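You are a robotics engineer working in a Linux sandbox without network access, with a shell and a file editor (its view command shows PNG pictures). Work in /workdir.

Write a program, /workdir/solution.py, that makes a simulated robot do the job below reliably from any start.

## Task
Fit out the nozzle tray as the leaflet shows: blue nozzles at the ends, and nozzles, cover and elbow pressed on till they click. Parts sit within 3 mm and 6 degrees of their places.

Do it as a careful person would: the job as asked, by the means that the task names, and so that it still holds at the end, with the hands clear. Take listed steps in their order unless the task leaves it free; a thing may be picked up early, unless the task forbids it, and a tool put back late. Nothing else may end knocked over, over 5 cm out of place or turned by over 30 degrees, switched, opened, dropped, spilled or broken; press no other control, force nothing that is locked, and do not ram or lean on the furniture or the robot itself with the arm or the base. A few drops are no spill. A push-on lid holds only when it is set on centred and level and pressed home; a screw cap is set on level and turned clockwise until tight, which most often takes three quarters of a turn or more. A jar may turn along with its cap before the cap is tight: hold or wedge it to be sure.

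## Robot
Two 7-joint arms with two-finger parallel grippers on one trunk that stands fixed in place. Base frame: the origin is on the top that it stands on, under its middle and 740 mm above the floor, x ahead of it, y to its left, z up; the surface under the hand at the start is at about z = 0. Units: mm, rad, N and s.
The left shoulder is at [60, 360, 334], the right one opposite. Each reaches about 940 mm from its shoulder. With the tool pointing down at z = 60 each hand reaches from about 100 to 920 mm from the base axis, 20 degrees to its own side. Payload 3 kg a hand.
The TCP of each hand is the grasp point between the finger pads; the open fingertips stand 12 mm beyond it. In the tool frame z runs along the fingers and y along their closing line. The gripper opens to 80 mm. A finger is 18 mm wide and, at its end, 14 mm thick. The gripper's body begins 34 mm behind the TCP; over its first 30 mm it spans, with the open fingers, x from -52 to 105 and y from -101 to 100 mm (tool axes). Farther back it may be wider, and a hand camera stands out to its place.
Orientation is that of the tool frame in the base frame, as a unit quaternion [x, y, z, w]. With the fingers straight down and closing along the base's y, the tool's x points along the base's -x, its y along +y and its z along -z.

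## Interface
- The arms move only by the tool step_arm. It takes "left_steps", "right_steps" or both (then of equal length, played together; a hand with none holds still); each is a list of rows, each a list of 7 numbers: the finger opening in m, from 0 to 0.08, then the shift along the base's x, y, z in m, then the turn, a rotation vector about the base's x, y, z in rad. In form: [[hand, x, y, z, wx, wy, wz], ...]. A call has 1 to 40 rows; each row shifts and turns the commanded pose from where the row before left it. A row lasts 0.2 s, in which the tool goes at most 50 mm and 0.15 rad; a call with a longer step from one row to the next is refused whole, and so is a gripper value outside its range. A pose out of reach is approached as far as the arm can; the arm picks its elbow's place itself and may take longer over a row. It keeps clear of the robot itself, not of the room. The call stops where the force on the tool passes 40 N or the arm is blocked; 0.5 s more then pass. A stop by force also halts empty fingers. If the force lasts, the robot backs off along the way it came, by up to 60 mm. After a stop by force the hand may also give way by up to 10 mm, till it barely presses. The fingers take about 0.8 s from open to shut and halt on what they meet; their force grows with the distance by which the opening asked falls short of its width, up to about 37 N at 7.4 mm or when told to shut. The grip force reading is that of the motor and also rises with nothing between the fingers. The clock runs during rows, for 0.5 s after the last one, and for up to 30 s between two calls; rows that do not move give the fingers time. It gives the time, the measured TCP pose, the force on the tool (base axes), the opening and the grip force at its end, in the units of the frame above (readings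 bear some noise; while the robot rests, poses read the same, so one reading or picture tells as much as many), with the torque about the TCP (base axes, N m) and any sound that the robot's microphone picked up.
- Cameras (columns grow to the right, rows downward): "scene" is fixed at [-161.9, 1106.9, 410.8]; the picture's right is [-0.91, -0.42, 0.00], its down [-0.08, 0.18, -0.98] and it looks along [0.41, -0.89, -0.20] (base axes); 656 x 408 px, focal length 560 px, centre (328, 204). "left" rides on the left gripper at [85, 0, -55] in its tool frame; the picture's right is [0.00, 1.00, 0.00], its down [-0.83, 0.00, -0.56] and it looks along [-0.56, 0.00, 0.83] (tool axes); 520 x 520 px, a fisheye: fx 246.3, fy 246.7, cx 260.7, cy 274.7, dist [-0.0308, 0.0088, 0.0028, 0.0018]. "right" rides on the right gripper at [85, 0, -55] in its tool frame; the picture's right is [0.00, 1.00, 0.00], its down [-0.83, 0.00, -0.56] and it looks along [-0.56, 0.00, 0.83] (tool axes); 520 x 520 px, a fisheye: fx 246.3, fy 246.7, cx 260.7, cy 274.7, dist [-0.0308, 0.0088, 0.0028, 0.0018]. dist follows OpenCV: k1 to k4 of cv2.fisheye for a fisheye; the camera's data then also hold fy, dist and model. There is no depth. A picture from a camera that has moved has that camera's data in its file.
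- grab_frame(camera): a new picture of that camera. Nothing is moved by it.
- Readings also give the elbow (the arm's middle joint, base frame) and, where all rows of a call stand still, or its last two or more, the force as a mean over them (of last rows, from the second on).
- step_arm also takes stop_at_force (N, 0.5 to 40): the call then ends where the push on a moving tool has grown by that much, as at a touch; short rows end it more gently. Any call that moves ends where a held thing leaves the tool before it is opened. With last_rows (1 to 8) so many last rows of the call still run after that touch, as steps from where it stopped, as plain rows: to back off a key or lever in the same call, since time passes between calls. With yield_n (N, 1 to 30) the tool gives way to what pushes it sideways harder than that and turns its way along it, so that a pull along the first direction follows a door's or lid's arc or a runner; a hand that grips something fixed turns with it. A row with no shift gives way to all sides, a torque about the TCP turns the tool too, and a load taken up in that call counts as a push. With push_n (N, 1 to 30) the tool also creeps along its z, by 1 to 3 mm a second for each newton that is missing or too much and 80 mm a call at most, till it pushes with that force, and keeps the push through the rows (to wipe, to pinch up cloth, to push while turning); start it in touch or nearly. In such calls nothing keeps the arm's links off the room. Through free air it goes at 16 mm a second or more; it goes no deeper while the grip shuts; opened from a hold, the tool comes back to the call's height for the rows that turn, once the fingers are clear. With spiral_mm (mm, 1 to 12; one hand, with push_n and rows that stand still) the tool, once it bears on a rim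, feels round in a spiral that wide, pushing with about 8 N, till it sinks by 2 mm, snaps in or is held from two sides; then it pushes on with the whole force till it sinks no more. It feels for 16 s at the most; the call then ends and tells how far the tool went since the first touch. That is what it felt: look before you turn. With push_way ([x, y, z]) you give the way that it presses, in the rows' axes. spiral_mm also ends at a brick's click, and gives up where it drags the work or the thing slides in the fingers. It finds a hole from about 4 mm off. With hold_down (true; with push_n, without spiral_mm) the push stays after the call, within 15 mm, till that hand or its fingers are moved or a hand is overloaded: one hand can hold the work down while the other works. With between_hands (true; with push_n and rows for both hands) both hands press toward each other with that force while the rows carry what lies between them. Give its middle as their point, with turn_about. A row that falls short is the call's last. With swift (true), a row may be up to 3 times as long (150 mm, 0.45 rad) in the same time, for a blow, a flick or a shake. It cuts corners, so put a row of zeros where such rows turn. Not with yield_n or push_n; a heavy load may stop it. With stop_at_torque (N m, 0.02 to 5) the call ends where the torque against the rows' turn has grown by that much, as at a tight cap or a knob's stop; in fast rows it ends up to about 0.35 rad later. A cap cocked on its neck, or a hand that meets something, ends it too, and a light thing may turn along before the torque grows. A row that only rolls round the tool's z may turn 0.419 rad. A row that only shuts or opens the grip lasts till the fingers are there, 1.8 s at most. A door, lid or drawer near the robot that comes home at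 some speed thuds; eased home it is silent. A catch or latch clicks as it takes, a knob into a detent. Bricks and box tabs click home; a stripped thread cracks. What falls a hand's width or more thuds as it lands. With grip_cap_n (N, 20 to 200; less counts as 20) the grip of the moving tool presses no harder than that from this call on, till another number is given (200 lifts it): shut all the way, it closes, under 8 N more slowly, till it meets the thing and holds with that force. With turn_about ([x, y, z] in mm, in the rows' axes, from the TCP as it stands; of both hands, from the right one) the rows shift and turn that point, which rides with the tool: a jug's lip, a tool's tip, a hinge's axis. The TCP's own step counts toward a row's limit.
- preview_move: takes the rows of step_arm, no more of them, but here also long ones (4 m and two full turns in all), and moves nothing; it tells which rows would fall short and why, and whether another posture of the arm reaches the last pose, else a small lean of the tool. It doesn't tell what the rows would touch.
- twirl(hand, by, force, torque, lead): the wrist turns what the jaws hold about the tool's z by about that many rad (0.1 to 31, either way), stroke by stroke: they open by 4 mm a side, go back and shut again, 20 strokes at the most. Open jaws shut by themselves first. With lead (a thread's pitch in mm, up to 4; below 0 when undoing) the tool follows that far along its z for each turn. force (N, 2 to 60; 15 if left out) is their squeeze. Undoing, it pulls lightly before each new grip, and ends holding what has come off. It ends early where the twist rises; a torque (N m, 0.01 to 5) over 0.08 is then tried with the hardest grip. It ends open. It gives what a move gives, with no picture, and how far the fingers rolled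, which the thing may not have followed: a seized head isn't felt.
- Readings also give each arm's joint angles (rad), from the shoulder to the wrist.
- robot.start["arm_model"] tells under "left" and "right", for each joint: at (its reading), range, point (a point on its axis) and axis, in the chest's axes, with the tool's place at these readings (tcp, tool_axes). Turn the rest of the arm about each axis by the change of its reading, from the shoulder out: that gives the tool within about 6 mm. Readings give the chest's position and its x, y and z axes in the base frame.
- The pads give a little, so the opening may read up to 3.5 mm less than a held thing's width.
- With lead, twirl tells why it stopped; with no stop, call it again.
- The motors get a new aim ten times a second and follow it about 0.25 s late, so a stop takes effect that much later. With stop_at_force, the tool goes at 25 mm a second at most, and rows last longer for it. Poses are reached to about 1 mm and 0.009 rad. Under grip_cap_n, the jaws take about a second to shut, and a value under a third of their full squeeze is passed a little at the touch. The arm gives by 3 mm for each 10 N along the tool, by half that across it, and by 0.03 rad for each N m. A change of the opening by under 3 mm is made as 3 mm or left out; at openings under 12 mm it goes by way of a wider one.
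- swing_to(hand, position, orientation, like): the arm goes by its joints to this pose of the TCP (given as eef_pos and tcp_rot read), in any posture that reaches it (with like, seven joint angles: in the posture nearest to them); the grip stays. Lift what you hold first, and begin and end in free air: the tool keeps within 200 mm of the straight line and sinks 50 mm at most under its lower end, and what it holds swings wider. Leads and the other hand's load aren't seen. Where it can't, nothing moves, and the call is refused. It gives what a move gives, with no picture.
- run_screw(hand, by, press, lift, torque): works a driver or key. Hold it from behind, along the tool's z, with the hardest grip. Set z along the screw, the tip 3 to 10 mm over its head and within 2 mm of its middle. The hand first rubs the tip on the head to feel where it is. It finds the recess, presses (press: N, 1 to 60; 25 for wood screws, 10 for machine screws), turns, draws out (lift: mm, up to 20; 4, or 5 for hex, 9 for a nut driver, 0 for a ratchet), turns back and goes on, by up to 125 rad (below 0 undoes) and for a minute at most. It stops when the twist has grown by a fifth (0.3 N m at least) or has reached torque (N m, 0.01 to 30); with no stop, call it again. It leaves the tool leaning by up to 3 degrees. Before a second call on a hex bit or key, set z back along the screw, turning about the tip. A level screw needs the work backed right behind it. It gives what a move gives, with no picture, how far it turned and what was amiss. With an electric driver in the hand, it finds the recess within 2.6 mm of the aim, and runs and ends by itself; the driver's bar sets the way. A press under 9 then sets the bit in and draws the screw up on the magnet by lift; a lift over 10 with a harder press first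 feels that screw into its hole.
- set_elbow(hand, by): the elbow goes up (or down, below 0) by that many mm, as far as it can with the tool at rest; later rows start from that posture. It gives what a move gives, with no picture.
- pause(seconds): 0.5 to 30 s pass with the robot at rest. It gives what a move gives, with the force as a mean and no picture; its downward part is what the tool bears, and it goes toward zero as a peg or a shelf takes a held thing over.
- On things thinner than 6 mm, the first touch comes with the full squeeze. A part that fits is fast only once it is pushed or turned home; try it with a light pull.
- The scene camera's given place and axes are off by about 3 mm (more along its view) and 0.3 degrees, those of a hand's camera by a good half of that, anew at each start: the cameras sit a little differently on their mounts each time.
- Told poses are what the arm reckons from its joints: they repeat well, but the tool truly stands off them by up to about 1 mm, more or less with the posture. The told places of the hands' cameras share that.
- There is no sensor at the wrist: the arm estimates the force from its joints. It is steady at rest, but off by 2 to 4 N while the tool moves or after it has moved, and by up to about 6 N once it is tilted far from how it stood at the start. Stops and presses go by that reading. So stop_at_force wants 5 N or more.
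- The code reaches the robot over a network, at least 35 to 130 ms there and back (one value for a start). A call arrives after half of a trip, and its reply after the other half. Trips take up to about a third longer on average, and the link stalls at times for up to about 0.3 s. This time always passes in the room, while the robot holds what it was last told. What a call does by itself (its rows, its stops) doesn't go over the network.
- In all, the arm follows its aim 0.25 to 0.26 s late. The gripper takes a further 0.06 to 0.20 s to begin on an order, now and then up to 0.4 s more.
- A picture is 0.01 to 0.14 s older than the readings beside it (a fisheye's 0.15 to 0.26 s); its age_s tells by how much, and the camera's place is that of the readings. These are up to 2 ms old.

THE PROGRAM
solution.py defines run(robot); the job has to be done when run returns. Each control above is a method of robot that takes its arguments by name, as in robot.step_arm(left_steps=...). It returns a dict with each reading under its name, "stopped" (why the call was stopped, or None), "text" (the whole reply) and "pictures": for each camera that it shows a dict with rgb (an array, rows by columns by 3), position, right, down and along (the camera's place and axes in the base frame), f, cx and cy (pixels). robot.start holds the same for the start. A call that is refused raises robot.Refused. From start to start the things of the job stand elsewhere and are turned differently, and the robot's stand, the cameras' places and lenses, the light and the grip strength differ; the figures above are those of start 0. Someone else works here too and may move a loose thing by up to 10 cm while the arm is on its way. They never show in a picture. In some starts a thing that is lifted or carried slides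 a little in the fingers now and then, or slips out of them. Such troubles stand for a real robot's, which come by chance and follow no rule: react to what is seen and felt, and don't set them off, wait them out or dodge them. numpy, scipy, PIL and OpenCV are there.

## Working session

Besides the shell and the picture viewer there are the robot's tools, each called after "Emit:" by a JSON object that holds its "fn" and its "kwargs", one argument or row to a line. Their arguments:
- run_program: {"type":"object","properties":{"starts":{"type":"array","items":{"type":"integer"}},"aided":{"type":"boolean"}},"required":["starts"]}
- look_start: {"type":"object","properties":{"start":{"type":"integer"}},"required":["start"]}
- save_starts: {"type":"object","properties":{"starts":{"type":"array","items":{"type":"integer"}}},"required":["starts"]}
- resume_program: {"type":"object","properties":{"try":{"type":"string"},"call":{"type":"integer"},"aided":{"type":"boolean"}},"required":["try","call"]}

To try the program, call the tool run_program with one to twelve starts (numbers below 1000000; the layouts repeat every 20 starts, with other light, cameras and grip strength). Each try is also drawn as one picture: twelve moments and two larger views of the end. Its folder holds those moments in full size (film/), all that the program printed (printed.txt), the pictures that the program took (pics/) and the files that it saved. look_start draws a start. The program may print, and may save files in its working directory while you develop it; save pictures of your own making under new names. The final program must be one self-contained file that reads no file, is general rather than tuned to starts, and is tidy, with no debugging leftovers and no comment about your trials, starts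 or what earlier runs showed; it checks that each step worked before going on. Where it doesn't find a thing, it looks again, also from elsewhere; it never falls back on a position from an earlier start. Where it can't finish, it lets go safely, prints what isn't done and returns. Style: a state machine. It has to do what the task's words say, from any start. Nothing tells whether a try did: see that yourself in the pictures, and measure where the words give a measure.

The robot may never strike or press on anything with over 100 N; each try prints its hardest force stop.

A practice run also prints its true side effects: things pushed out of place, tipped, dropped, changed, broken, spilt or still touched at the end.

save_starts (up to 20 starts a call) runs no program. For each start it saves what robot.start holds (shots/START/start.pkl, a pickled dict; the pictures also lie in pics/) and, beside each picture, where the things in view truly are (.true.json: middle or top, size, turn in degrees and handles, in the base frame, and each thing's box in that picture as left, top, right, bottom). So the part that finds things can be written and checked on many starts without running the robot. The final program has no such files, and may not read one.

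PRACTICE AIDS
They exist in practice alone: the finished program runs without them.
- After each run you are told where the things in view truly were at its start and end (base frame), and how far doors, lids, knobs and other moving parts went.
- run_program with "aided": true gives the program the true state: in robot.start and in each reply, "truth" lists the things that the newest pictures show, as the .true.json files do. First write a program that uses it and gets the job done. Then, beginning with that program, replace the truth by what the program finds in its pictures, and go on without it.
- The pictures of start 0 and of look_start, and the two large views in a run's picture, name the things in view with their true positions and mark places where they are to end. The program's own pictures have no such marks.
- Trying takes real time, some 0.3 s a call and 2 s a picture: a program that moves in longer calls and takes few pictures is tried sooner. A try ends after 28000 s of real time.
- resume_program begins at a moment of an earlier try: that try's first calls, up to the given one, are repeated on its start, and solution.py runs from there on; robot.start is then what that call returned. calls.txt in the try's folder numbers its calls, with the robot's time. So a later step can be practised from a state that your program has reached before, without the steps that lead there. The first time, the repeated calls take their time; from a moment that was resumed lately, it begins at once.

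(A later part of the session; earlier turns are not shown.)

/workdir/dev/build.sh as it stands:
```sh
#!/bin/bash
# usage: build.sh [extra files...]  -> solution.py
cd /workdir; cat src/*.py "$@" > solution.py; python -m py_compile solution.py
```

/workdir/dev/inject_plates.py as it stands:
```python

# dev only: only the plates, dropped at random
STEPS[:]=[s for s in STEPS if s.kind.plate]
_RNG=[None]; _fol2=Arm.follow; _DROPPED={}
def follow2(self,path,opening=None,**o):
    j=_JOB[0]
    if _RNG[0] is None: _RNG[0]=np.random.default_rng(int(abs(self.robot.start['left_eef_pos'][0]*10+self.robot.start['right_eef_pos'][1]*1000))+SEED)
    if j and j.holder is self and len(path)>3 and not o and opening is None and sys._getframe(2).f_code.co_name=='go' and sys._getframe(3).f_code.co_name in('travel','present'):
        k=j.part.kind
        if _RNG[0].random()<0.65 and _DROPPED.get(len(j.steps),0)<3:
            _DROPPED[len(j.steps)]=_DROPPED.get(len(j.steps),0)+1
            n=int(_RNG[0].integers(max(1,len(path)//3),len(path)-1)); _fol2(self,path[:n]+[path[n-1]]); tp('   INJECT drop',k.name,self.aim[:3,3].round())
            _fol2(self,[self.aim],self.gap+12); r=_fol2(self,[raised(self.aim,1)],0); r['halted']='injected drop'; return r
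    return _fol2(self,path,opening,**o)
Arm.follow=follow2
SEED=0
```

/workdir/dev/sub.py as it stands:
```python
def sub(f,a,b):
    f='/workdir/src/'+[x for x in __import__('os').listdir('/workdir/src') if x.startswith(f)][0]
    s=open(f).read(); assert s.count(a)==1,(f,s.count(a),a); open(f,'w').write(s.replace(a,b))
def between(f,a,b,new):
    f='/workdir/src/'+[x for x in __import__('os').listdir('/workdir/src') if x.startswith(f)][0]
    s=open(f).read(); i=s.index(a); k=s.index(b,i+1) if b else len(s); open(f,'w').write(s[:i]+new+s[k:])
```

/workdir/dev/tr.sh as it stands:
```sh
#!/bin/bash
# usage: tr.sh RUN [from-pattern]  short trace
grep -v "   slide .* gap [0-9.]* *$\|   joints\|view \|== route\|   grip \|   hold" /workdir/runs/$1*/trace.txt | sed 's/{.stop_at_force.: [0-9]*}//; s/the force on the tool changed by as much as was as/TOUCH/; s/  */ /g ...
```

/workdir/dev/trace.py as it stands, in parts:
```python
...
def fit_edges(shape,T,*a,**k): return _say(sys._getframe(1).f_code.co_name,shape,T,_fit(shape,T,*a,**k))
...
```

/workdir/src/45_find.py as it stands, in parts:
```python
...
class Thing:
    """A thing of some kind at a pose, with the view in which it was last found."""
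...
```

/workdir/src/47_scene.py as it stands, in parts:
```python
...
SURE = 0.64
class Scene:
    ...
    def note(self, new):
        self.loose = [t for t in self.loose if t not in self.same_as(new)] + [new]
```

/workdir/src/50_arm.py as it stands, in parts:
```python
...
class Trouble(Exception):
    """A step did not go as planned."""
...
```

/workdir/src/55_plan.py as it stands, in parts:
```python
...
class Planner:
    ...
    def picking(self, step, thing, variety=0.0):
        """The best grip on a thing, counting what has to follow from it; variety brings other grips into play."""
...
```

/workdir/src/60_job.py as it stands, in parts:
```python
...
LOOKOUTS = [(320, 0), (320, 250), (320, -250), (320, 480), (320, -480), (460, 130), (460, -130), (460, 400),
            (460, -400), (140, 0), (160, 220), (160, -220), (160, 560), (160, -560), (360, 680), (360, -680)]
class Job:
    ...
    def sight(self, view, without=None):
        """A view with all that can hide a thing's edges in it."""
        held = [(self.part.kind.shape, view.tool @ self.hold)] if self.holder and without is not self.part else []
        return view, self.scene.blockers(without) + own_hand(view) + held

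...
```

Emit:
{"fn": "run_program", "kwargs": {
  "starts": [32,34,35,39],
  "aided": true
}}

```text
start 32: the program ran to its end; ended at 194 s after 101 calls; force stops 0; side effects: none; picture: runs/053_start32/film.png
truly, at the start (base frame, mm): tray liner middle [440.0, 80.0, 30.0], turned -90.0 degrees; splash cone middle [326.0, -263.0, 23.0], turned 93.0 degrees; white drip nozzle middle [340.0, 200.0, 28.0], turned -90.0 degrees; white drip nozzle middle [340.0, 112.0, 28.0], turned -90.0 degrees; blue drip nozzle middle [369.0, 171.0, 20.0], turned -178.0 degrees; white drip nozzle middle [365.0, 67.0, 20.0], turned -120.0 degrees; white drip nozzle middle [380.0, -2.0, 20.0], turned -63.0 degrees; blue drip nozzle middle [340.0, 24.0, 28.0], turned -90.0 degrees; tray cover middle [440.0, -300.0, 25.0], turned -90.0 degrees; feed elbow middle [337.0, -445.0, 20.0], turned -121.0 degrees; tray leaflet middle [615.0, -104.0, 133.0], turned -91.0 degrees; tray kit board middle [335.0, -110.0, 16.0], turned -90.0 degrees; nozzle tray middle [250.0, -110.0, 35.0], turned -90.0 degrees
truly, at the end (base frame, mm): splash cone middle [326.0, -263.0, 23.0], turned 93.0 degrees; white drip nozzle middle [340.0, 200.0, 28.0], turned -90.0 degrees; white drip nozzle middle [340.0, 112.0, 28.0], turned -90.0 degrees; blue drip nozzle middle [369.0, 172.0, 20.0], turned 92.0 degrees; white drip nozzle middle [364.0, 68.0, 20.0], turned 150.0 degrees; white drip nozzle middle [378.0, -3.0, 20.0], turned -152.0 degrees; blue drip nozzle middle [340.0, 24.0, 28.0], turned -90.0 degrees; tray cover middle [251.0, -111.0, 65.0], turned -90.0 degrees; feed elbow middle [337.0, -445.0, 20.0], turned -121.0 degrees
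liner: the left arm was halted: injected drop
liner: the left arm was halted: injected drop
The tray is fitted out.

start 34: the program ran to its end; ended at 405 s after 159 calls; force stops 0; side effects: none; picture: runs/053_start34/film.png
truly, at the start (base frame, mm): tray liner middle [440.0, 180.0, 30.0], turned -90.0 degrees; splash cone middle [334.0, -192.0, 23.0], turned -27.0 degrees; white drip nozzle middle [367.0, 291.0, 20.0], turned -142.0 degrees; white drip nozzle middle [387.0, 238.0, 20.0], turned -118.0 degrees; blue drip nozzle middle [311.0, 276.0, 20.0], turned -121.0 degrees; white drip nozzle middle [340.0, 168.0, 28.0], turned -90.0 degrees; white drip nozzle middle [353.0, 22.0, 20.0], turned 45.0 degrees; blue drip nozzle middle [360.0, 47.0, 20.0], turned -161.0 degrees; tray cover middle [440.0, -200.0, 25.0], turned -90.0 degrees; feed elbow middle [368.0, -310.0, 20.0], turned -116.0 degrees; tray leaflet middle [618.0, -9.0, 133.0], turned -91.0 degrees; tray kit board middle [335.0, -10.0, 16.0], turned -90.0 degrees
truly, at the end (base frame, mm): splash cone middle [334.0, -192.0, 23.0], turned -27.0 degrees; white drip nozzle middle [368.0, 290.0, 20.0], turned -52.0 degrees; white drip nozzle middle [386.0, 239.0, 20.0], turned 153.0 degrees; blue drip nozzle middle [310.0, 277.0, 20.0], turned 149.0 degrees; white drip nozzle middle [340.0, 168.0, 28.0], turned -90.0 degrees; white drip nozzle middle [351.0, 23.0, 20.0], turned 134.0 degrees; blue drip nozzle middle [360.0, 49.0, 20.0], turned 110.0 degrees; tray cover middle [250.0, -10.0, 65.0], turned 90.0 degrees; feed elbow middle [368.0, -310.0, 20.0], turned -116.0 degrees
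liner: the left arm was halted: injected drop
liner: it is not under the hand
liner: it is not under the hand
liner: the right arm was halted: injected drop
liner: the left arm was halted: injected drop
liner: it is not under the hand
cover: the right arm was halted: injected drop
cover: the right arm was halted: injected drop
The tray is fitted out.

start 35: the program ran to its end; ended at 304 s after 143 calls; force stops 0; side effects: none; picture: runs/053_start35/film.png
truly, at the start (base frame, mm): tray liner middle [440.0, 80.0, 30.0], turned -90.0 degrees; splash cone middle [340.0, -123.0, 23.0], turned 92.0 degrees; white drip nozzle middle [355.0, 238.0, 20.0], turned 83.0 degrees; white drip nozzle middle [380.0, 115.0, 20.0], turned -152.0 degrees; blue drip nozzle middle [378.0, 162.0, 20.0], turned -56.0 degrees; white drip nozzle middle [340.0, 68.0, 28.0], turned -90.0 degrees; white drip nozzle middle [327.0, -79.0, 20.0], turned 176.0 degrees; blue drip nozzle middle [340.0, 24.0, 28.0], turned -90.0 degrees; tray cover middle [440.0, -300.0, 25.0], turned -90.0 degrees; feed elbow middle [335.0, -350.0, 31.0], turned -90.0 degrees; tray leaflet middle [621.0, -159.0, 133.0], turned -93.0 degrees
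truly, at the end (base frame, mm): splash cone middle [340.0, -123.0, 23.0], turned 92.0 degrees; white drip nozzle middle [355.0, 238.0, 20.0], turned 83.0 degrees; white drip nozzle middle [380.0, 115.0, 20.0], turned -152.0 degrees; blue drip nozzle middle [378.0, 162.0, 20.0], turned -56.0 degrees; white drip nozzle middle [340.0, 68.0, 28.0], turned -90.0 degrees; white drip nozzle middle [327.0, -79.0, 20.0], turned 176.0 degrees; blue drip nozzle middle [340.0, 24.0, 28.0], turned -90.0 degrees; tray cover middle [250.0, -111.0, 65.0], turned -90.0 degrees; feed elbow middle [335.0, -350.0, 31.0], turned -90.0 degrees
liner: the left arm was halted: injected drop
liner: the left arm was halted: injected drop
liner: the left arm was halted: injected drop
cover: the left arm was halted: injected drop
cover: the left arm was halted: injected drop
The tray is fitted out.

start 39: the program ran to its end; ended at 190 s after 98 calls; force stops 0; side effects: none; picture: runs/053_start39/film.png
truly, at the start (base frame, mm): tray liner middle [440.0, 80.0, 30.0], turned -90.0 degrees; splash cone middle [332.0, -193.0, 23.0], turned -156.0 degrees; white drip nozzle middle [347.0, 240.0, 20.0], turned -74.0 degrees; white drip nozzle middle [340.0, 112.0, 28.0], turned -90.0 degrees; blue drip nozzle middle [374.0, 137.0, 20.0], turned 60.0 degrees; white drip nozzle middle [388.0, 76.0, 20.0], turned -19.0 degrees; white drip nozzle middle [359.0, -79.0, 20.0], turned -41.0 degrees; blue drip nozzle middle [380.0, 28.0, 20.0], turned 55.0 degrees; tray cover middle [440.0, -300.0, 25.0], turned -90.0 degrees; feed elbow middle [384.0, -352.0, 20.0], turned -85.0 degrees; tray leaflet middle [614.0, -61.0, 133.0], turned -90.0 degrees; tray kit board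 middle [335.0, -110.0, 16.0], turned -90.0 degrees; nozzle tray middle [250.0, -110.0, 35.0], turned -90.0 degrees
truly, at the end (base frame, mm): splash cone middle [332.0, -193.0, 23.0], turned -156.0 degrees; white drip nozzle middle [345.0, 240.0, 20.0], turned -163.0 degrees; white drip nozzle middle [340.0, 112.0, 28.0], turned -90.0 degrees; blue drip nozzle middle [372.0, 138.0, 20.0], turned 149.0 degrees; white drip nozzle middle [387.0, 75.0, 20.0], turned -108.0 degrees; white drip nozzle middle [358.0, -80.0, 20.0], turned -130.0 degrees; blue drip nozzle middle [378.0, 29.0, 20.0], turned 145.0 degrees; tray cover middle [251.0, -111.0, 65.0], turned -90.0 degrees; feed elbow middle [384.0, -353.0, 20.0], turned -85.0 degrees
liner: the left arm was halted: injected drop
liner: the left arm was halted: injected drop
The tray is fitted out.
```

```bash
cd /workdir; dev/tr.sh 053_start34 | grep -v "== choose\|== search" | awk '/INJECT/{f=1} f' | uniq | cut -c1-160 | head -50; grep -n "view .* approach" runs/053_start34/trace.txt | head; for s in 32 35 39; do grep "fit check" runs/053_start$s/trace.txt; done
```

```text
 INJECT drop liner [281. 56. 122.]
 !! Trouble the left arm was halted: injected drop
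== recover [liner] t=47.6 call=21
 part [316. 60.1 48.5] up=True sc=0.86 grip left cost 0.3 w13.6 o26 at [320.3 59.6 65.5] yaw -123 lean 14 room 4.0 cpu 0.0
== inspect [liner] t=54.3 call=25
 fit find liner sup 0.14 at [249.3 -9.4 34.2] d [-0.7 0.3 0.2] ERR [-68.7 -68.4 -17.8] tilt 0.0/15 yaw -90.0/147.0
 part [319.6 56.7 57. ] up=True sc=0.62 grip left cost 0.3 w13.6 o26 at [320.9 51.8 73.7] yaw -125 lean 17 room 4.0 cpu 5.3
== approach [liner] t=60.8 call=27
 fit approach liner sup 0.32 at [317.2 56.8 58.4] d [-0.2 0.2 0. ] ERR [-0.4 -3.8 6.2] tilt 16.8/15 yaw 146.8/147.0
 !! Trouble it is not under the hand
== recover [liner] t=68.0 call=29
 part [319.6 56.7 57. ] up=True sc=0.62 grip left cost 0.3 w13.6 o26 at [320.9 51.8 73.7] yaw -125 lean 17 room 14.4 cpu 0.0
 part [316. 60. 49.4] up=True sc=0.86 grip left cost 0.3 w13.6 o26 at [320.1 59.3 66.3] yaw -123 lean 14 room 4.0 cpu 0.0
== inspect [liner] t=75.3 call=33
 fit find liner sup 0.12 at [249.2 -9.3 34.1] d [-0.8 0.4 0.1] ERR [-68.8 -68.3 -17.9] tilt 0.0/15 yaw -90.0/147.0
 part [319.4 56.9 56.9] up=True sc=0.62 grip left cost 0.3 w13.6 o26 at [320.8 52.2 73.7] yaw -124 lean 16 room 4.0 cpu 5.3
== approach [liner] t=81.9 call=35
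 fit approach liner sup 0.32 at [317.7 57.7 58.4] d [-0.1 0.1 0. ] ERR [0.2 -2.9 6.2] tilt 16.0/15 yaw 146.8/147.0
 !! Trouble it is not under the hand
== recover [liner] t=89.1 call=37
 part [319.4 56.9 56.9] up=True sc=0.62 grip left cost 0.3 w13.6 o26 at [320.8 52.2 73.7] yaw -124 lean 16 room 14.2 cpu 0.0
 part [316.1 60.1 49.2] up=True sc=0.86 grip left cost 0.3 w13.6 o26 at [320.2 59.5 66.2] yaw -123 lean 14 room 4.0 cpu 0.0
== inspect [liner] t=96.1 call=41
 fit find liner sup 0.17 at [249.9 -9.5 34. ] d [-0.2 0.2 -0. ] ERR [-68.1 -68.5 -18. ] tilt 0.0/15 yaw -89.9/147.0
 fit inspect liner sup 0.95 at [317.2 59.2 51.6] d [0.8 -0.8 1. ] ERR [0.8 0.2 -0.6] tilt 15.3/15 yaw 146.7/147.0
 part [316.9 59.2 50.2] up=True sc=0.95 grip right cost 0.6 w13.6 o26 at [321.5 59.3 67. ] yaw 58 lean 15 room 4.0 cpu 5.2
== approach [liner] t=102.7 call=43
 fit approach liner sup 0.88 at [318. 60.4 52.6] d [-0.3 -0.5 1. ] ERR [1.6 1.3 0.4] tilt 15.2/15 yaw 146.7/147.0
== pick [liner] t=117.6 call=46
 feel right at [322.2 60.3 68.3] goal [322.2 60.3 68. ] F [-0.5, 0.3, 0.8] gap 26.2 
== present [liner] t=124.7 call=50
 INJECT drop liner [228. -1. 122.]
 !! Trouble the right arm was halted: injected drop
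== recover [liner] t=130.8 call=53
 fit find liner sup 0.28 at [250.8 -7.9 33.7] d [0.7 1.8 -0.3] ERR [23.8 -5.9 -28.3] tilt 0.1/0 yaw -90.3/-105.0
 part [228.6 -1.4 60.6] up=True sc=0.88 grip right cost 0.3 w13.6 o26 at [228.6 -1.4 78. ] yaw 165 lean 0 room 3.7 cpu 0.0
== inspect [liner] t=138.6 call=57
 fit find liner sup 0.20 at [249.1 -7.6 33. ] d [-0.9 2.1 -1. ] ERR [22.1 -5.6 -29. ] tilt 0.1/0 yaw -89.8/-105.0
 part [227.6 -1. 60.5] up=True sc=0.86 grip left cost 0.6 w13.6 o26 at [227.7 -1. 77.9] yaw -15 lean 0 room 3.8 cpu 1.2
== approach [liner] t=145.5 call=59
 fit approach liner sup 0.96 at [227. -2.3 61.4] d [0.6 -0.6 -0.6] ERR [-0. -0.3 -0.6] tilt 0.7/0 yaw 74.7/-105.0
== pick [liner] t=158.4 call=62
 feel left at [226.2 -2.3 76.7] goal [226.6 -2.3 77.4] F [2.5, 0.2, 2.6] gap 25.8 
== present [liner] t=165.5 call=66
 INJECT drop liner [217. -9. 122.]
 !! Trouble the left arm was halted: injected drop
== recover [liner] t=172.6 call=69
 part [154.1 -12.1 9.4] up=True sc=0.75 grip left cost 0.3 w13.6 o26 at [152.2 -12.1 26.8] yaw -180 lean 6 room 4.0 cpu 0.0
== inspect [liner] t=186.1 call=74
 part [151.4 -13.9 8.2] up=True sc=0.62 grip left cost 0.5 w13.6 o26 at [151.4 -13.9 25.7] yaw -180 lean 0 room 3.8 cpu 5.4
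23:   view 7 left approach tool [440.2 179.3  81.7] aimerr [-0.1 -0.2  0.1]
52:   view 10 left approach tool [321.   52.5 115.8] aimerr [0.2 0.4 0.1]
72:   view 13 left approach tool [321.9  52.6 115.5] aimerr [ 0.2  0.4 -0.2]
94:   view 16 right approach tool [321.   59.2 109. ] aimerr [-0.3 -0.1  0.1]
125:   view 19 left approach tool [226.7  -0.9 119.5] aimerr [-0.7  0.2 -0.4]
155:   view 22 left approach tool [152.  -14.2  67.3] aimerr [ 0.6 -0.4 -0.2]
176:   view 25 left approach tool [150.6 -13.1  68.1] aimerr [-0.8  0.4  0.4]
222:   view 31 right approach tool [ 441.  -198.5   78.8] aimerr [-0.4  0.5 -0.2]
252:   view 34 right approach tool [ 322.7 -111.3  115.4] aimerr [-0.3 -0.   0.2]
289:   view 38 left approach tool [250.4 -10.2 119.8] aimerr [-0.2 -0.4 -0.2]
   fit check liner sup 0.96 at [ 251.3 -110.    33.6] d [-0.4 -0.4 -0.4] ERR [ 0.3  0.  -0.4] tilt 0.1/0 yaw -89.9/90.0
   fit check cover sup 0.87 at [ 250.5 -110.3   60.6] d [-0.3  0.4 -0.5] ERR [-0.5  0.7 -1.9] tilt 0.1/0 yaw 90.2/-90.0
   fit check liner sup 0.94 at [ 250.1 -111.    33.7] d [0.5 0.5 0.3] ERR [ 0.1  1.1 -0.3] tilt 0.3/0 yaw 89.8/90.0
   fit check cover sup 0.92 at [ 249.4 -109.9   60.9] d [-0.3 -0.2 -1.1] ERR [-0.6  1.1 -1.6] tilt 0.8/0 yaw -90.2/-90.0
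   fit check liner sup 0.95 at [ 250.7 -109.9   33.9] d [ 0.3  0.2 -0.1] ERR [ 0.7  0.1 -0.1] tilt 0.1/0 yaw -89.9/90.0
   fit check cover sup 0.87 at [ 250.8 -111.    61. ] d [ 0.1 -0.1  0. ] ERR [-0.2 -0.  -1.5] tilt 0.6/0 yaw 90.0/-90.0
```

```bash
cd /workdir; cat > /tmp/ed.py <<'EOF'
from sub import *
between('60_', '''        self.part = min(fresh, key=''', '''        self.grip = self.planner.picking(self.step, self.part, variety''', '''        new = min(fresh, key=lambda t: np.linalg.norm(t.middle - old.middle), default=None)
        fit = fit_edges(old.kind.shape, old.T, [self.sight(view)], (2, 2, 3, 3, 3, 5))
        if fit.support > (new.score + 0.2 if new else 0.65):
            new = Thing(old.kind, fit.T, view, fit.support)
            self.scene.note(new)
        if new is None and old.score < SURE:
            self.scene.loose = [t for t in self.scene.loose if t.score >= SURE or t.view is not view]
            return self.choose
        if new is None:
            self.lookouts = [old.middle] + LOOKOUTS
            raise Trouble("it is not where it was seen")
        self.part = new
''')
EOF
cd dev; PYTHONPATH=. python /tmp/ed.py; cd ..; dev/tr.sh 053_start34 | grep -v "== choose\|== search" | awk '/t=186.1/{f=1} f' | uniq | cut -c1-160 | head -24
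```

```text
== inspect [liner] t=186.1 call=74
 part [151.4 -13.9 8.2] up=True sc=0.62 grip left cost 0.5 w13.6 o26 at [151.4 -13.9 25.7] yaw -180 lean 0 room 3.8 cpu 5.4
== approach [liner] t=204.9 call=77
 fit approach liner sup 0.32 at [150.7 -14.1 9.7] d [-0.7 -0.2 -0. ] ERR [0.8 -0.1 -0.3] tilt 0.5/14 yaw 90.3/90.0
 !! Trouble it is not under the hand
== recover [liner] t=212.2 call=79
 part [151.4 -13.9 8.2] up=True sc=0.62 grip left cost 0.5 w13.6 o26 at [151.4 -13.9 25.7] yaw -180 lean 0 room 9.7 cpu 0.0
 part [153.5 -12.9 9.4] up=True sc=0.73 grip left cost 0.3 w13.6 o26 at [150.6 -13. 26.6] yaw -180 lean 10 room 4.0 cpu 0.0
== inspect [liner] t=227.7 call=84
 part [151.5 -13.8 8.2] up=True sc=0.70 grip left cost 2.5 w13.6 o26 at [151.6 -13.8 25.7] yaw 0 lean 0 room 3.1 cpu 5.2
== approach [liner] t=246.6 call=87
 fit approach liner sup 0.46 at [150.8 -13.8 9.4] d [0.1 -0.1 -0.2] ERR [1.3 0.1 -0.6] tilt 5.1/14 yaw 90.0/90.0
== pick [liner] t=258.1 call=89
 feel left at [150. -13.6 26.1] goal [150.7 -13.9 25.4] F [0.0, 0.7, -1.0] gap 25.3 
== present [liner] t=265.4 call=93
 fit find_in_hand liner sup 0.49 at [213.4 -9.2 105.1] d [-0.6 0. -0.6] ERR [-0.3 -0.1 -2. ] tilt 3.1/19 yaw -89.5/-90.0
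 fit find_in_hand liner sup 0.88 at [212.7 -9.2 106.1] d [0.2 -0. 0.2] ERR [0.6 -0.2 -1.3] tilt 18.6/19 yaw -89.5/-90.0
 fit find_seat nozzle tray sup 0.70 at [250.9 -10.4 -1.8] d [-0.2 0.3 -1.8] ERR [0.8 -0.4 -1.8] tilt 0.1/0 yaw -89.8/-90.0
 fit find_in_hand liner sup 0.90 at [250.7 -9.5 69.1] d [0.3 0.1 0. ] ERR [0.7 -0.5 -0.9] tilt 0.4/0 yaw -89.8/-90.0
 fit find_in_hand liner sup 0.90 at [250.7 -9.5 69.1] d [0. 0. 0.] ERR [0.7 -0.5 -0.9] tilt 0.5/0 yaw -89.8/-90.0
 fit find_seat nozzle tray sup 0.72 at [250.9 -10.3 -1.7] d [-0.2 0.3 -1.7] ERR [0.8 -0.3 -1.7] tilt 0.2/0 yaw -89.8/-90.0
== slip_in [liner] t=274.6 call=97
== insert [liner] t=285.9 call=99
 feel left at [248.9 -10.5 49.5] goal [248.4 -10.4 47.6] F [0.6, 1.3, 0.5] gap 13.0 TOUCH 
```

```bash
cd /workdir; sed -e '/^STEPS/d' -e 's/only the plates, dropped at random/small parts dropped at random/' -e "s/if _RNG\[0\].random()<0.65 and _DROPPED.get(len(j.steps),0)<3:/if not k.plate and _RNG[0].random()<0.3 and _DROPPED.get(len(j.steps),0)<2:/" -e "s/in('travel','present')/in('travel','present') and sys._getframe(3).f_code.co_name!='x'/" dev/inject_plates.py > dev/inject_small.py; sed -i 's/>2200/>3500/' dev/trace.py; dev/build.sh dev/trace.py dev/inject_small.py
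```

```text
(no output)
```

Emit:
{"fn": "run_program", "kwargs": {
  "starts": [32,34,35,39],
  "aided": true
}}

```text
start 32: the program ran to its end; ended at 383 s after 141 calls; force stops 5, the hardest at 50 N; side effects: none; picture: runs/054_start32/film.png
truly, at the start (base frame, mm): tray liner middle [440.0, 80.0, 30.0], turned -90.0 degrees; splash cone middle [326.0, -263.0, 23.0], turned 93.0 degrees; white drip nozzle middle [340.0, 200.0, 28.0], turned -90.0 degrees; white drip nozzle middle [340.0, 112.0, 28.0], turned -90.0 degrees; blue drip nozzle middle [369.0, 171.0, 20.0], turned -178.0 degrees; white drip nozzle middle [365.0, 67.0, 20.0], turned -120.0 degrees; white drip nozzle middle [380.0, -2.0, 20.0], turned -63.0 degrees; blue drip nozzle middle [340.0, 24.0, 28.0], turned -90.0 degrees; tray cover middle [440.0, -300.0, 25.0], turned -90.0 degrees; feed elbow middle [337.0, -445.0, 20.0], turned -121.0 degrees; tray leaflet middle [615.0, -104.0, 133.0], turned -91.0 degrees; tray kit board middle [335.0, -110.0, 16.0], turned -90.0 degrees; nozzle tray middle [250.0, -110.0, 35.0], turned -90.0 degrees
truly, at the end (base frame, mm): tray liner middle [251.0, -111.0, 40.0], turned 90.0 degrees; splash cone middle [326.0, -263.0, 23.0], turned 93.0 degrees; white drip nozzle middle [250.0, -31.0, 37.0], turned -46.0 degrees; white drip nozzle middle [281.0, 48.0, 27.0], turned -64.0 degrees; blue drip nozzle middle [369.0, 172.0, 20.0], turned 92.0 degrees; white drip nozzle middle [364.0, 68.0, 20.0], turned 150.0 degrees; white drip nozzle middle [522.0, 351.0, 8.0], turned -85.0 degrees; blue drip nozzle middle [340.0, 24.0, 28.0], turned -90.0 degrees; tray cover middle [440.0, -300.0, 25.0], turned -90.0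 degrees; feed elbow middle [337.0, -445.0, 20.0], turned -121.0 degrees
white nozzle: the right arm was halted: injected drop
white nozzle: the right arm was halted: injected drop
white nozzle: it is not where it was seen
white nozzle: the left arm was halted: stopped in row 2 (left hand): the force on the tool passed its limit at 49 N (the readings are from after the stop); the commanded pose is now the measured one
white nozzle: the left arm was halted: stopped in row 2 (left hand): the force on the tool passed its limit at 50 N (the readings are from after the stop); the commanded pose is now the measured one
white nozzle: the left arm was halted: stopped in row 10 (left hand): the force on the tool passed its limit at 40 N (the readings are from after the stop); the commanded pose is now the measured one
white nozzle: the left arm was halted: stopped in row 2 (left hand): the force on the tool passed its limit at 49 N (the readings are from after the stop); the commanded pose is now the measured one
white nozzle: the left arm was halted: stopped in row 14 (left hand): the arm was blocked (hand on something outside); the commanded pose is now the measured one
white nozzle: the left arm was halted: stopped in row 4 (left hand): the arm was blocked (hand on something outside); the commanded pose is now the measured one
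Not done: white nozzle, white nozzle, white nozzle, white nozzle, blue nozzle, blue nozzle, cone, cover, elbow

start 34: the program ran to its end; ended at 1578 s after 772 calls; force stops 0; side effects: none; picture: runs/054_start34/film.png
truly, at the start (base frame, mm): tray liner middle [440.0, 180.0, 30.0], turned -90.0 degrees; splash cone middle [334.0, -192.0, 23.0], turned -27.0 degrees; white drip nozzle middle [367.0, 291.0, 20.0], turned -142.0 degrees; white drip nozzle middle [387.0, 238.0, 20.0], turned -118.0 degrees; blue drip nozzle middle [311.0, 276.0, 20.0], turned -121.0 degrees; white drip nozzle middle [340.0, 168.0, 28.0], turned -90.0 degrees; white drip nozzle middle [353.0, 22.0, 20.0], turned 45.0 degrees; blue drip nozzle middle [360.0, 47.0, 20.0], turned -161.0 degrees; tray cover middle [440.0, -200.0, 25.0], turned -90.0 degrees; feed elbow middle [368.0, -310.0, 20.0], turned -116.0 degrees; tray leaflet middle [618.0, -9.0, 133.0], turned -91.0 degrees; tray kit board middle [335.0, -10.0, 16.0], turned -90.0 degrees
truly, at the end (base frame, mm): tray cover middle [250.0, -10.0, 65.0], turned 90.0 degrees; feed elbow middle [250.0, -20.0, 83.0], turned -90.0 degrees
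white nozzle: it is not under the hand
white nozzle: the right arm was halted: injected drop
white nozzle: the right arm was halted: injected drop
white nozzle: the right arm was halted: injected drop
white nozzle: the right arm was halted: injected drop
white nozzle: the right arm was halted: injected drop
white nozzle: the left arm was halted: injected drop
white nozzle: the fingers closed to 18.1 mm, not on 16 mm
white nozzle: the fingers closed to 18.1 mm, not on 16 mm
white nozzle: it does not sit in its seat
blue nozzle: the right arm was halted: injected drop
blue nozzle: the left arm was halted: injected drop
elbow: the right arm was halted: injected drop
elbow: the left arm was halted: injected drop
The tray is fitted out.

start 35: the program ran to its end; ended at 1717 s after 718 calls; force stops 0; side effects: none; picture: runs/054_start35/film.png
truly, at the start (base frame, mm): tray liner middle [440.0, 80.0, 30.0], turned -90.0 degrees; splash cone middle [340.0, -123.0, 23.0], turned 92.0 degrees; white drip nozzle middle [355.0, 238.0, 20.0], turned 83.0 degrees; white drip nozzle middle [380.0, 115.0, 20.0], turned -152.0 degrees; blue drip nozzle middle [378.0, 162.0, 20.0], turned -56.0 degrees; white drip nozzle middle [340.0, 68.0, 28.0], turned -90.0 degrees; white drip nozzle middle [327.0, -79.0, 20.0], turned 176.0 degrees; blue drip nozzle middle [340.0, 24.0, 28.0], turned -90.0 degrees; tray cover middle [440.0, -300.0, 25.0], turned -90.0 degrees; feed elbow middle [335.0, -350.0, 31.0], turned -90.0 degrees; tray leaflet middle [621.0, -159.0, 133.0], turned -93.0 degrees
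truly, at the end (base frame, mm): tray liner middle [250.0, -111.0, 40.0], turned 90.0 degrees; splash cone middle [236.0, -128.0, 48.0], turned 108.0 degrees; white drip nozzle middle [250.0, -147.0, 37.0], turned -160.0 degrees; white drip nozzle middle [250.0, -75.0, 37.0], turned 119.0 degrees; blue drip nozzle middle [250.0, 13.0, 37.0], turned 159.0 degrees; white drip nozzle middle [250.0, -31.0, 37.0], turned 70.0 degrees; white drip nozzle middle [250.0, -191.0, 37.0], turned 24.0 degrees; blue drip nozzle middle [250.0, -235.0, 37.0], turned 118.0 degrees; tray cover middle [440.0, -300.0, 25.0], turned -90.0 degrees; feed elbow middle [335.0, -350.0, 31.0], turned -90.0 degrees
white nozzle: the right arm was halted: injected drop
white nozzle: the fingers met something 3 mm early
white nozzle: the left arm was halted: injected drop
white nozzle: the fingers met something 4 mm early
white nozzle: the left arm was halted: injected drop
white nozzle: the left arm was halted: injected drop
white nozzle: the right arm was halted: injected drop
white nozzle: the left arm was halted: injected drop
blue nozzle: the left arm was halted: injected drop
blue nozzle: the left arm was halted: injected drop
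blue nozzle: the left arm was halted: out of reach
blue nozzle: the right arm was halted: injected drop
cone: the left arm was halted: injected drop
cone: the fingers met something 22 mm early
cone: the fingers met something 23 mm early
cone: the fingers met something 22 mm early
cone: the fingers met something 22 mm early
cone: the fingers met something 22 mm early
cone: the fingers met something 22 mm early
cone: the fingers met something 19 mm early
cone: the fingers met something 17 mm early
Not done: cone, cover, elbow

start 39: the program ran to its end; ended at 839 s after 320 calls; force stops 0; side effects: none; picture: runs/054_start39/film.png
truly, at the start (base frame, mm): tray liner middle [440.0, 80.0, 30.0], turned -90.0 degrees; splash cone middle [332.0, -193.0, 23.0], turned -156.0 degrees; white drip nozzle middle [347.0, 240.0, 20.0], turned -74.0 degrees; white drip nozzle middle [340.0, 112.0, 28.0], turned -90.0 degrees; blue drip nozzle middle [374.0, 137.0, 20.0], turned 60.0 degrees; white drip nozzle middle [388.0, 76.0, 20.0], turned -19.0 degrees; white drip nozzle middle [359.0, -79.0, 20.0], turned -41.0 degrees; blue drip nozzle middle [380.0, 28.0, 20.0], turned 55.0 degrees; tray cover middle [440.0, -300.0, 25.0], turned -90.0 degrees; feed elbow middle [384.0, -352.0, 20.0], turned -85.0 degrees; tray leaflet middle [614.0, -61.0, 133.0], turned -90.0 degrees; tray kit board middle [335.0, -110.0, 16.0], turned -90.0 degrees; nozzle tray middle [250.0, -110.0, 35.0], turned -90.0 degrees
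truly, at the end (base frame, mm): tray liner middle [250.0, -110.0, 40.0], turned 90.0 degrees; splash cone middle [332.0, -193.0, 23.0], turned -156.0 degrees; white drip nozzle middle [248.0, -231.0, 42.0], turned -112.0 degrees; white drip nozzle middle [250.0, -74.0, 37.0], turned -170.0 degrees; blue drip nozzle middle [372.0, 138.0, 20.0], turned 149.0 degrees; white drip nozzle middle [299.0, -78.0, 20.0], turned -174.0 degrees; white drip nozzle middle [250.0, -30.0, 37.0], turned 111.0 degrees; blue drip nozzle middle [378.0, 29.0, 20.0], turned 145.0 degrees; tray cover middle [440.0, -300.0, 25.0], turned -90.0 degrees; feed elbow middle [384.0, -352.0, 20.0], turned -85.0 degrees
white nozzle: the right arm was halted: injected drop
white nozzle: the right arm was halted: injected drop
white nozzle: the right arm was halted: injected drop
white nozzle: the left arm was halted: injected drop
white nozzle: the fingers met something 24 mm early
white nozzle: the fingers met something 24 mm early
white nozzle: the fingers met something 24 mm early
white nozzle: the fingers met something 23 mm early
white nozzle: the fingers met something 24 mm early
white nozzle: the fingers met something 22 mm early
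white nozzle: the fingers met something 22 mm early
white nozzle: the fingers met something 24 mm early
Not done: white nozzle, white nozzle, blue nozzle, blue nozzle, cone, cover, elbow
```

```bash
cd /workdir; grep -v "   hold\|== route" runs/054_start32/trace.txt | awk '/not where it was seen/{f=1} f' | sed 's/  */ /g; s/\[ /[/g' | cut -c1-200 | head -64
```

```text
 !! Trouble it is not where it was seen
== recover [white nozzle] t=216.2 call=70
 grip right at [193.3 -13.9 105.1] goal [193.7 -13.7 105. ] F [-1.4, 0.3, 1.8] gap 53.9 
 joints right [194. -14. 150.] yaw 165 lean 0 [0.7 -0.2 0.6 2.8 0.2 0.5 -1.8]
== choose [white nozzle] t=220.5 call=72
 part [380. -1. 19.7] up=False sc=0.72 grip right cost 8.2 w16.0 o23 at [382.7 -7. 25.9] yaw 114 lean 0 room 2.0 cpu 16.4
== inspect [white nozzle] t=220.5 call=72
 joints right [355. 54. 105.] yaw 114 lean 0 [0.5 0.3 0.4 2.4 -0.2 0.5 -0.9]
 view 20 right inspect tool [355.6 53.2 105.1] aimerr [0.1 -0.4 0. ]
 fit inspect drip sup 0.84 at [379.6 -3.7 20.7] d [-1.9 0.6 0.9] ERR [0.2 2. 0.6] tilt 90.8/90 yaw -152.0/-152.0
 part [377.8 -0.4 20.2] up=False sc=0.80 grip right cost 4.6 w8.0 o20 at [385.2 -14.1 26.3] yaw 118 lean 0 room 2.3 cpu 3.5
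== approach [white nozzle] t=239.3 call=74
 joints right [385. -14. 68.] yaw 118 lean 0 [0.4 0.3 0.3 2.5 -0.3 0.4 -1. ]
 view 21 right approach tool [385.2 -14.7 68.3] aimerr [-0. -0.4 -0. ]
 fit approach drip sup 0.79 at [379.3 -3.1 20.2] d [-0.3 0.4 -0.1] ERR [-0.2 2.5 0.2] tilt 90.2/90 yaw -151.3/-152.0
== pick [white nozzle] t=244.5 call=76
 joints right [385. -14. 60.] yaw 119 lean 0 [0.5 0.4 0.3 2.5 -0.3 0.3 -1. ]
 feel right {'stop_at_force': 8} at [384.7 -13.1 26.9] goal [385. -13.6 26.2] F [-1.4, 1.4, 1.1] gap 19.9 
 grip right at [384.7 -13.1 26.9] goal [385. -13.6 26.2] F [-1.5, 1.5, 1.0] gap 7.0 
 joints right [385. -13. 57.] yaw 119 lean 0 [0.5 0.4 0.3 2.5 -0.3 0.4 -1. ]
== hand_over [white nozzle] t=251.3 call=80
 joints right [410. -60. 135.] yaw 90 lean 0 [0.3 0.1 0.3 2.5 -0.1 0.5 -0.8]
 joints right [410. -60. 135.] yaw 90 lean 45 [-0. 0.1 0.6 2.6 1.6 0.6 -2.5]
 swing left [0.1 -0.8 -0.8 2.7 -0.6 1.2 -0.2] -> [-1.3 1. 1.9 2.6 -0.7 0.5 1.1] err [-0. 0.2 -0.2]
 joints left [410. -11. 176.] yaw -0 lean 45 [-0.7 0.8 1.2 2.6 -0.7 -0. 1. ]
 view 22 left hand_over tool [410. -10.7 175.5] aimerr [0. 0. 0.1]
 fit hand_over drip sup 0.93 at [410.2 -49.6 138.4] d [0.3 0.1 -0.4] ERR [0.1 -0.4 0.5] tilt 45.1/45 yaw -179.8/-106.0
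 joints left [409. -21. 167.] yaw -0 lean 45 [-0.6 0.7 1.1 2.6 -0.7 -0.1 1. ]
 feel left {'stop_at_force': 8} at [410.4 -35.2 152.4] goal [409.8 -35.4 152.5] F [-2.8, 3.1, 0.0] gap 32.2 
 grip left at [410.4 -35. 152.3] goal [409.8 -35.4 152.5] F [-2.9, 3.7, 0.2] gap 14.9 
 grip right at [409.6 -60. 135.7] goal [410. -60.2 135.2] F [-2.3, -0.4, 0.5] gap 19.0 
 joints right [410. -117. 192.] yaw 90 lean 45 [-0.1 -0.2 0.5 2.7 1.4 0.8 -2.3]
 joints right [380. -117. 270.] yaw 90 lean 0 [-0.2 -0.5 0.9 2.6 0.5 1. -1.3]
 swing right [-0.2 -0.5 0.9 2.6 0.5 1. -1.3] -> [0.6 -0.4 0. 2.6 0. 0.9 -0.9] err [-0.2 0.2 0. ]
 joints right [330. -600. 300.] yaw 0 lean 0 [-0.3 -0.6 -0.4 2.7 -0.3 1. -0.5]
 joints left [410. -35. 152.] yaw -0 lean 0 [-0.2 0.4 1. 2.3 -0.6 0.7 1.3]
== present [white nozzle] t=281.5 call=95
 joints left [281. -48. 122.] yaw -30 lean 0 [0.1 0.3 1. 2.5 -0.4 0.5 0.9]
 view 23 left present tool [281. -47.2 121.9] aimerr [-0.2 0.6 -0. ]
 fit find_in_hand drip sup 0.83 at [280.6 -46.9 102.2] d [0.1 -0. 0.3] ERR [-0.4 1. 0.2] tilt 0.1/1 yaw 150.3/-131.0
 fit find_in_hand drip sup 0.89 at [281.4 -47.4 101.6] d [-0.1 0.1 0.5] ERR [0.3 0.6 -0.4] tilt 0.7/1 yaw 150.3/-131.0
 fit find_seat liner sup 0.87 at [251.6 -112. 34. ] d [0.1 0.2 -0. ] ERR [0.6 -1. -0. ] tilt 0.1/0 yaw -90.0/90.0
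 fit find_seat None sup 0.78 at [251.2 -111.2 -0.7] d [-0.4 0.7 -0.7]
 joints left [252. -32. 74.] yaw -30 lean 0 [0.2 0.3 0.8 2.6 -0.6 0.4 1.1]
 slide left at [252.5 -33.2 81.1] goal [251.7 -31.7 73.6] F [0.1, 3.5, 26.2] gap 14.6 snap 
 joints left [253. -32. 76.] yaw -30 lean 0 [0.2 0.4 0.8 2.6 -0.7 0.4 1.1]
 slide left at [252.5 -32.4 76.3] goal [251.7 -31.7 73.6] F [1.0, -1.0, 3.6] gap 15.4 the force on the tool passed its limit at 49 N (th 
 !! Trouble the left arm was halted: stopped in row 2 (left hand): the force on the tool passed its limit at 49 N (the readings are from after the stop); the commanded pose is now the measured one
== recover [white nozzle] t=286.6 call=99
 joints left [253. -32. 84.] yaw -30 lean 0 [0.2 0.3 0.8 2.6 -0.6 0.4 1. ]
 joints left [253. -32. 84.] yaw -30 lean 0 [0.2 0.3 0.8 2.6 -0.6 0.4 1. ]
 view 24 left draw_up tool [253.2 -33.1 84.8] aimerr [0.5 -0.5 0.3]
 fit lifted_end nozzle tray sup 0.80 at [250.8 -110.7 -0.4] d [0.3 -0.5 -0.4] ERR [0.9 -0.5 -0.4] tilt 0.3/0 yaw -89.9/-90.0
 joints left [253. -32. 93.] yaw -30 lean 0 [0.2 0.3 0.9 2.6 -0.6 0.4 1. ]
 view 25 left draw_up tool [252.8 -33.1 93.5] aimerr [0.3 -0.4 0.1]
 fit lifted_end nozzle tray sup 0.79 at [250.8 -110.6 -0.4] d [0.3 -0.4 -0.4] ERR [0.9 -0.5 -0.4] tilt 0.3/0 yaw -89.9/-90.0
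 joints left [253. -32. 106.] yaw -30 lean 0 [0.1 0.3 0.9 2.6 -0.5 0.4 1. ]
== present [white nozzle] t=292.9 call=105
 joints left [259. -35. 134.] yaw -30 lean 0 [-0. 0.2 1.1 2.6 -0.3 0.5 0.8]
 view 26 left present tool [259.2 -35.8 134.5] aimerr [-0.3 -0.3 0.4]
 fit find_in_hand drip sup 0.23 at [258.7 -35.7 114.8] d [-0.1 -0.1 0. ] ERR [0.7 0.3 -6.2] tilt 0.2/4 yaw 150.4/-132.0
 fit find_in_hand drip sup 0.88 at [258.5 -35.5 120.8] d [0.5 -0.2 0. ] ERR [0.6 0.5 -0.2] tilt 2.0/4 yaw 150.3/-132.0
 fit find_seat liner sup 0.88 at [251.6 -111.5 34.2] d [0.1 -0.3 0.2] ERR [0.6 -0.5 0.2] tilt 0.1/0 yaw -90.0/90.0
 fit find_seat None sup 0.73 at [251.3 -110.9 -0.4] d [-0.3 0.6 -0.6]
```

View /workdir/runs/054_start32/film.png

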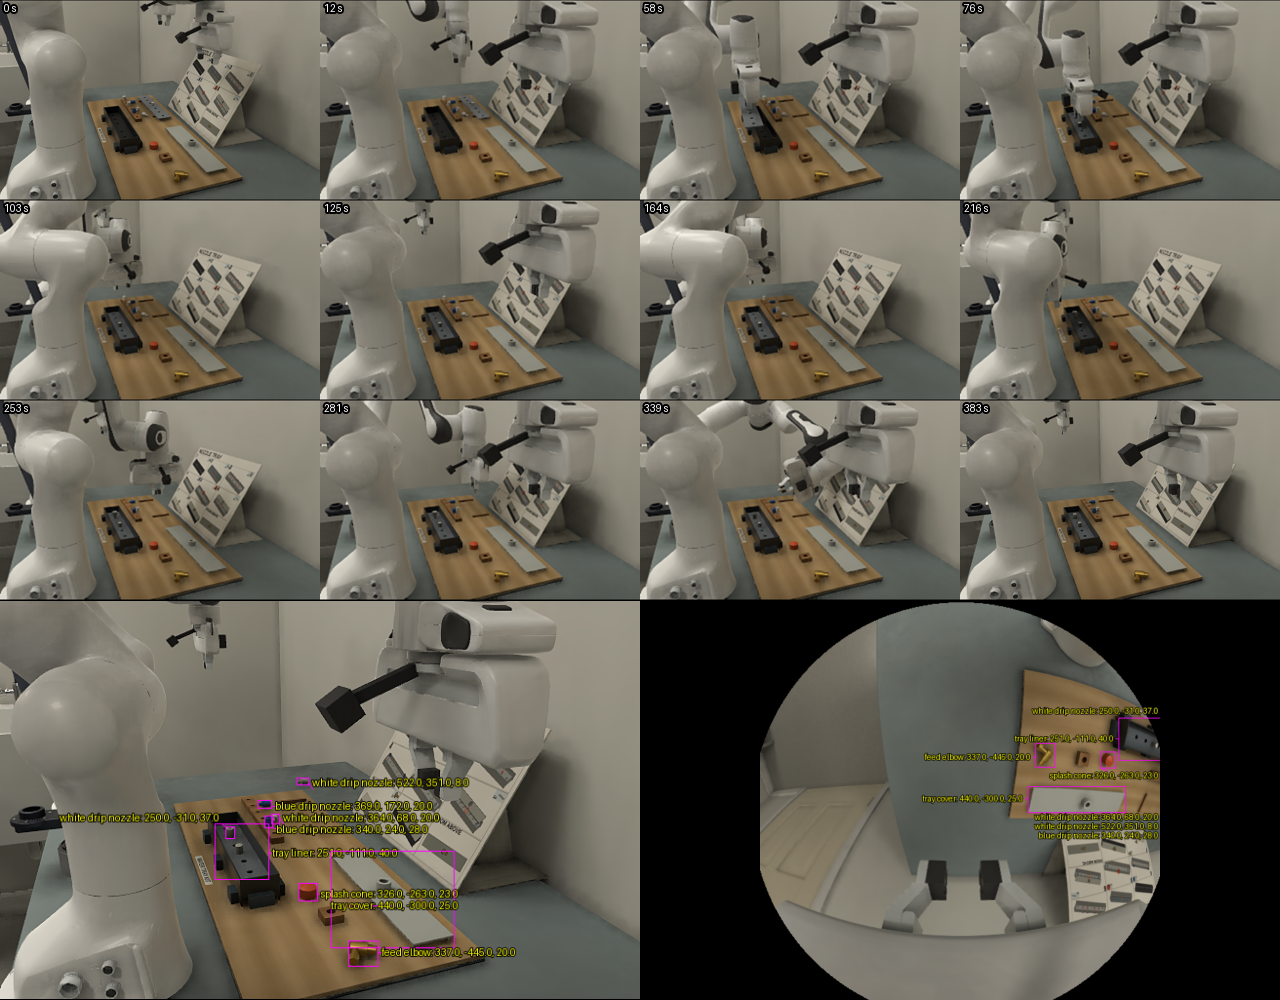

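```bash
cd /workdir; grep -v "   hold\|== route\|joints" runs/054_start32/trace.txt | awk '/INJECT/{n++} n>=2{print} /not where it was seen/{exit}' | sed 's/  */ /g; s/\[ /[/g' | cut -c1-170; echo; grep -v "   hold\|== route\|joints" runs/054_start32/trace.txt | awk '/t=292.9/{f=1} f' | grep "==\|!!\|slide\|feel" | sed 's/  */ /g; s/\[ /[/g' | cut -c1-150; for s in 35 39; do echo; grep -v "   hold\|== route\|joints" runs/054_start$s/trace.txt | grep " part \|view .*\(approach\|inspect\)\|fit approach" | tail -9 | sed 's/  */ /g; s/\[ /[/g' | cut -c1-170; done
```

```text
 INJECT drop white nozzle [250. -29. 113.]
 !! Trouble the right arm was halted: injected drop
== recover [white nozzle] t=179.6 call=64
 grip right at [249.7 -28.9 114.3] goal [250.3 -28.7 113.7] F [-0.7, 0.8, 1.4] gap 4.0 
== search [white nozzle] t=182.7 call=66
 view 18 right look_over tool [310.8 -28.1 189.4] aimerr [0.3 0.5 -0.4]
== choose [white nozzle] t=187.3 call=68
 part [251.7 -29.2 38.2] up=True sc=0.80 grip right cost 0.2 w16.0 o28 at [251.8 -29.2 54.6] yaw 165 lean 0 room 5.9 cpu 19.7
== inspect [white nozzle] t=187.3 call=68
 view 19 right inspect tool [193.5 -13.8 105. ] aimerr [-0.2 -0.1 0. ]
 fit inspect drip sup 0.53 at [251. -28.6 29.9] d [-0.9 0.5 -4.7] ERR [-0.1 2.3 -14.1] tilt 1.1/1 yaw -0.1/-42.0
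 !! Trouble it is not where it was seen

== present [white nozzle] t=292.9 call=105
 slide left at [252.2 -31.9 74.8] goal [251.5 -31.2 67.8] F [-1.2, 3.1, 8.5] gap 15.1 the force on the tool passed its limit at 50 N (th 
 !! Trouble the left arm was halted: stopped in row 2 (left hand): the force on the tool passed its limit at 50 N (the readings are from after the sto
== recover [white nozzle] t=298.0 call=109
== present [white nozzle] t=303.4 call=114
 slide left at [251.4 -31.8 75.2] goal [251.5 -31. 66.5] F [1.3, 0.3, 2.0] gap 15.0 the force on the tool passed its limit at 40 N (th 
 !! Trouble the left arm was halted: stopped in row 10 (left hand): the force on the tool passed its limit at 40 N (the readings are from after the st
== recover [white nozzle] t=307.8 call=117
== present [white nozzle] t=313.1 call=122
 slide left at [251.3 -31.6 75. ] goal [250.9 -31.2 66.4] F [1.5, 0.1, 1.6] gap 15.0 the force on the tool passed its limit at 49 N (th 
 !! Trouble the left arm was halted: stopped in row 2 (left hand): the force on the tool passed its limit at 49 N (the readings are from after the sto
== recover [white nozzle] t=318.8 call=126
== lay_down [white nozzle] t=324.1 call=131
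 slide left at [378.9 16.6 128.8] goal [429. 29.9 35. ] F [-0.8, 2.7, 1.4] gap 14.9 the arm was blocked (hand on something outside); t 
 !! Trouble the left arm was halted: stopped in row 14 (left hand): the arm was blocked (hand on something outside); the commanded pose is now the mea
== recover [white nozzle] t=339.1 call=132
== lay_down [white nozzle] t=340.5 call=133
 slide left at [399. 19.8 148.5] goal [429. 29.9 35. ] F [-1.9, 3.0, 0.7] gap 14.9 the arm was blocked (hand on something outside); t 
 !! Trouble the left arm was halted: stopped in row 4 (left hand): the arm was blocked (hand on something outside); the commanded pose is now the meas
== finish [white nozzle] t=353.1 call=134
== lay_down [white nozzle] t=354.4 call=135
 slide left at [409.7 23.2 160. ] goal [428.8 29.9 37.4] F [-1.6, 2.3, 2.1] gap 14.9 the force on the tool passed its limit at 41 N (th 
 !! Trouble the left arm was halted: stopped in row 3 (left hand): the force on the tool passed its limit at 41 N (the readings are from after the sto
 feel left {'stop_at_force': 8} at [410.1 23.3 159.2] goal [409.7 23.2 12. ] F [-1.3, 2.8, 1.9] gap 14.9 the arm was blocked (hand on something outsid

 part [236.1 -127.1 48.7] up=False sc=0.84 grip left cost 23.3 M w32.2 o44 at [233.8 -125.5 51.6] yaw -10 lean 0 room -1.3 cpu 0.0
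 view 132 left approach tool [234.7 -125.4 93.9] aimerr [0.4 -0. 0.2]
 fit approach cone sup 0.98 at [246. -123.3 48.3] d [-0.2 0.5 -0.7] ERR [-0.5 1.3 0.1] tilt 91.0/90 yaw -72.0/108.0
 part [235.9 -126.6 48.1] up=False sc=0.84 grip left cost 23.0 M w32.2 o44 at [233.7 -125. 48. ] yaw 170 lean 0 room -1.4 cpu 12.2
 view 133 left inspect tool [176.3 -115.8 104.8] aimerr [-0.1 0.2 -0.1]
 part [235.5 -127.4 48.6] up=False sc=0.79 grip left cost 23.7 M w31.6 o44 at [235.5 -126.6 47.8] yaw -180 lean 0 room -1.4 cpu 12.2
 part [235.5 -127.4 48.6] up=False sc=0.79 grip left cost 23.7 M w31.6 o44 at [235.5 -126.6 47.8] yaw -180 lean 0 room -1.4 cpu 0.0
 view 134 left approach tool [234.9 -126.6 89.6] aimerr [-0.3 -0.1 -0.2]
 fit approach cone sup 0.76 at [245.7 -123.8 47.4] d [0.3 0.3 -0.4] ERR [-0.6 0.6 0. ] tilt 86.7/90 yaw -70.8/108.0

 part [248.5 -231.2 42.1] up=False sc=0.75 grip left cost 25.0 M w32.2 o44 at [250. -228.5 50.2] yaw -120 lean 15 room -1.5 cpu 0.0
 view 61 left approach tool [250.1 -228.6 92.2] aimerr [0.2 -0.1 0.1]
 fit approach drip sup 0.69 at [252.6 -231.8 42. ] d [0.7 0.2 -0.1] ERR [1.7 -0.1 0. ] tilt 88.5/88 yaw -102.5/-112.0
 part [249.1 -231. 42.1] up=False sc=0.75 grip left cost 23.2 w8.0 o20 at [265.9 -234.7 47.5] yaw 167 lean 15 room -1.5 cpu 7.2
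 view 62 left inspect tool [219.1 -135.5 104.9] aimerr [-0. -0. -0.1]
 part [248.2 -231. 42.3] up=False sc=0.78 grip left cost 24.5 w8.0 o20 at [264.9 -234.8 48. ] yaw 167 lean 15 room -1.5 cpu 6.8
 part [248.2 -231. 42.3] up=False sc=0.78 grip left cost 24.5 w8.0 o20 at [264.9 -234.8 48. ] yaw 167 lean 15 room -1.5 cpu 0.0
 view 63 left approach tool [264.7 -234.8 89.9] aimerr [-0.1 -0. -0. ]
 fit approach drip sup 0.91 at [254.3 -232.6 42.1] d [0.7 -0.4 -0.2] ERR [3.4 -1. 0.1] tilt 89.0/88 yaw -103.1/-112.0
```

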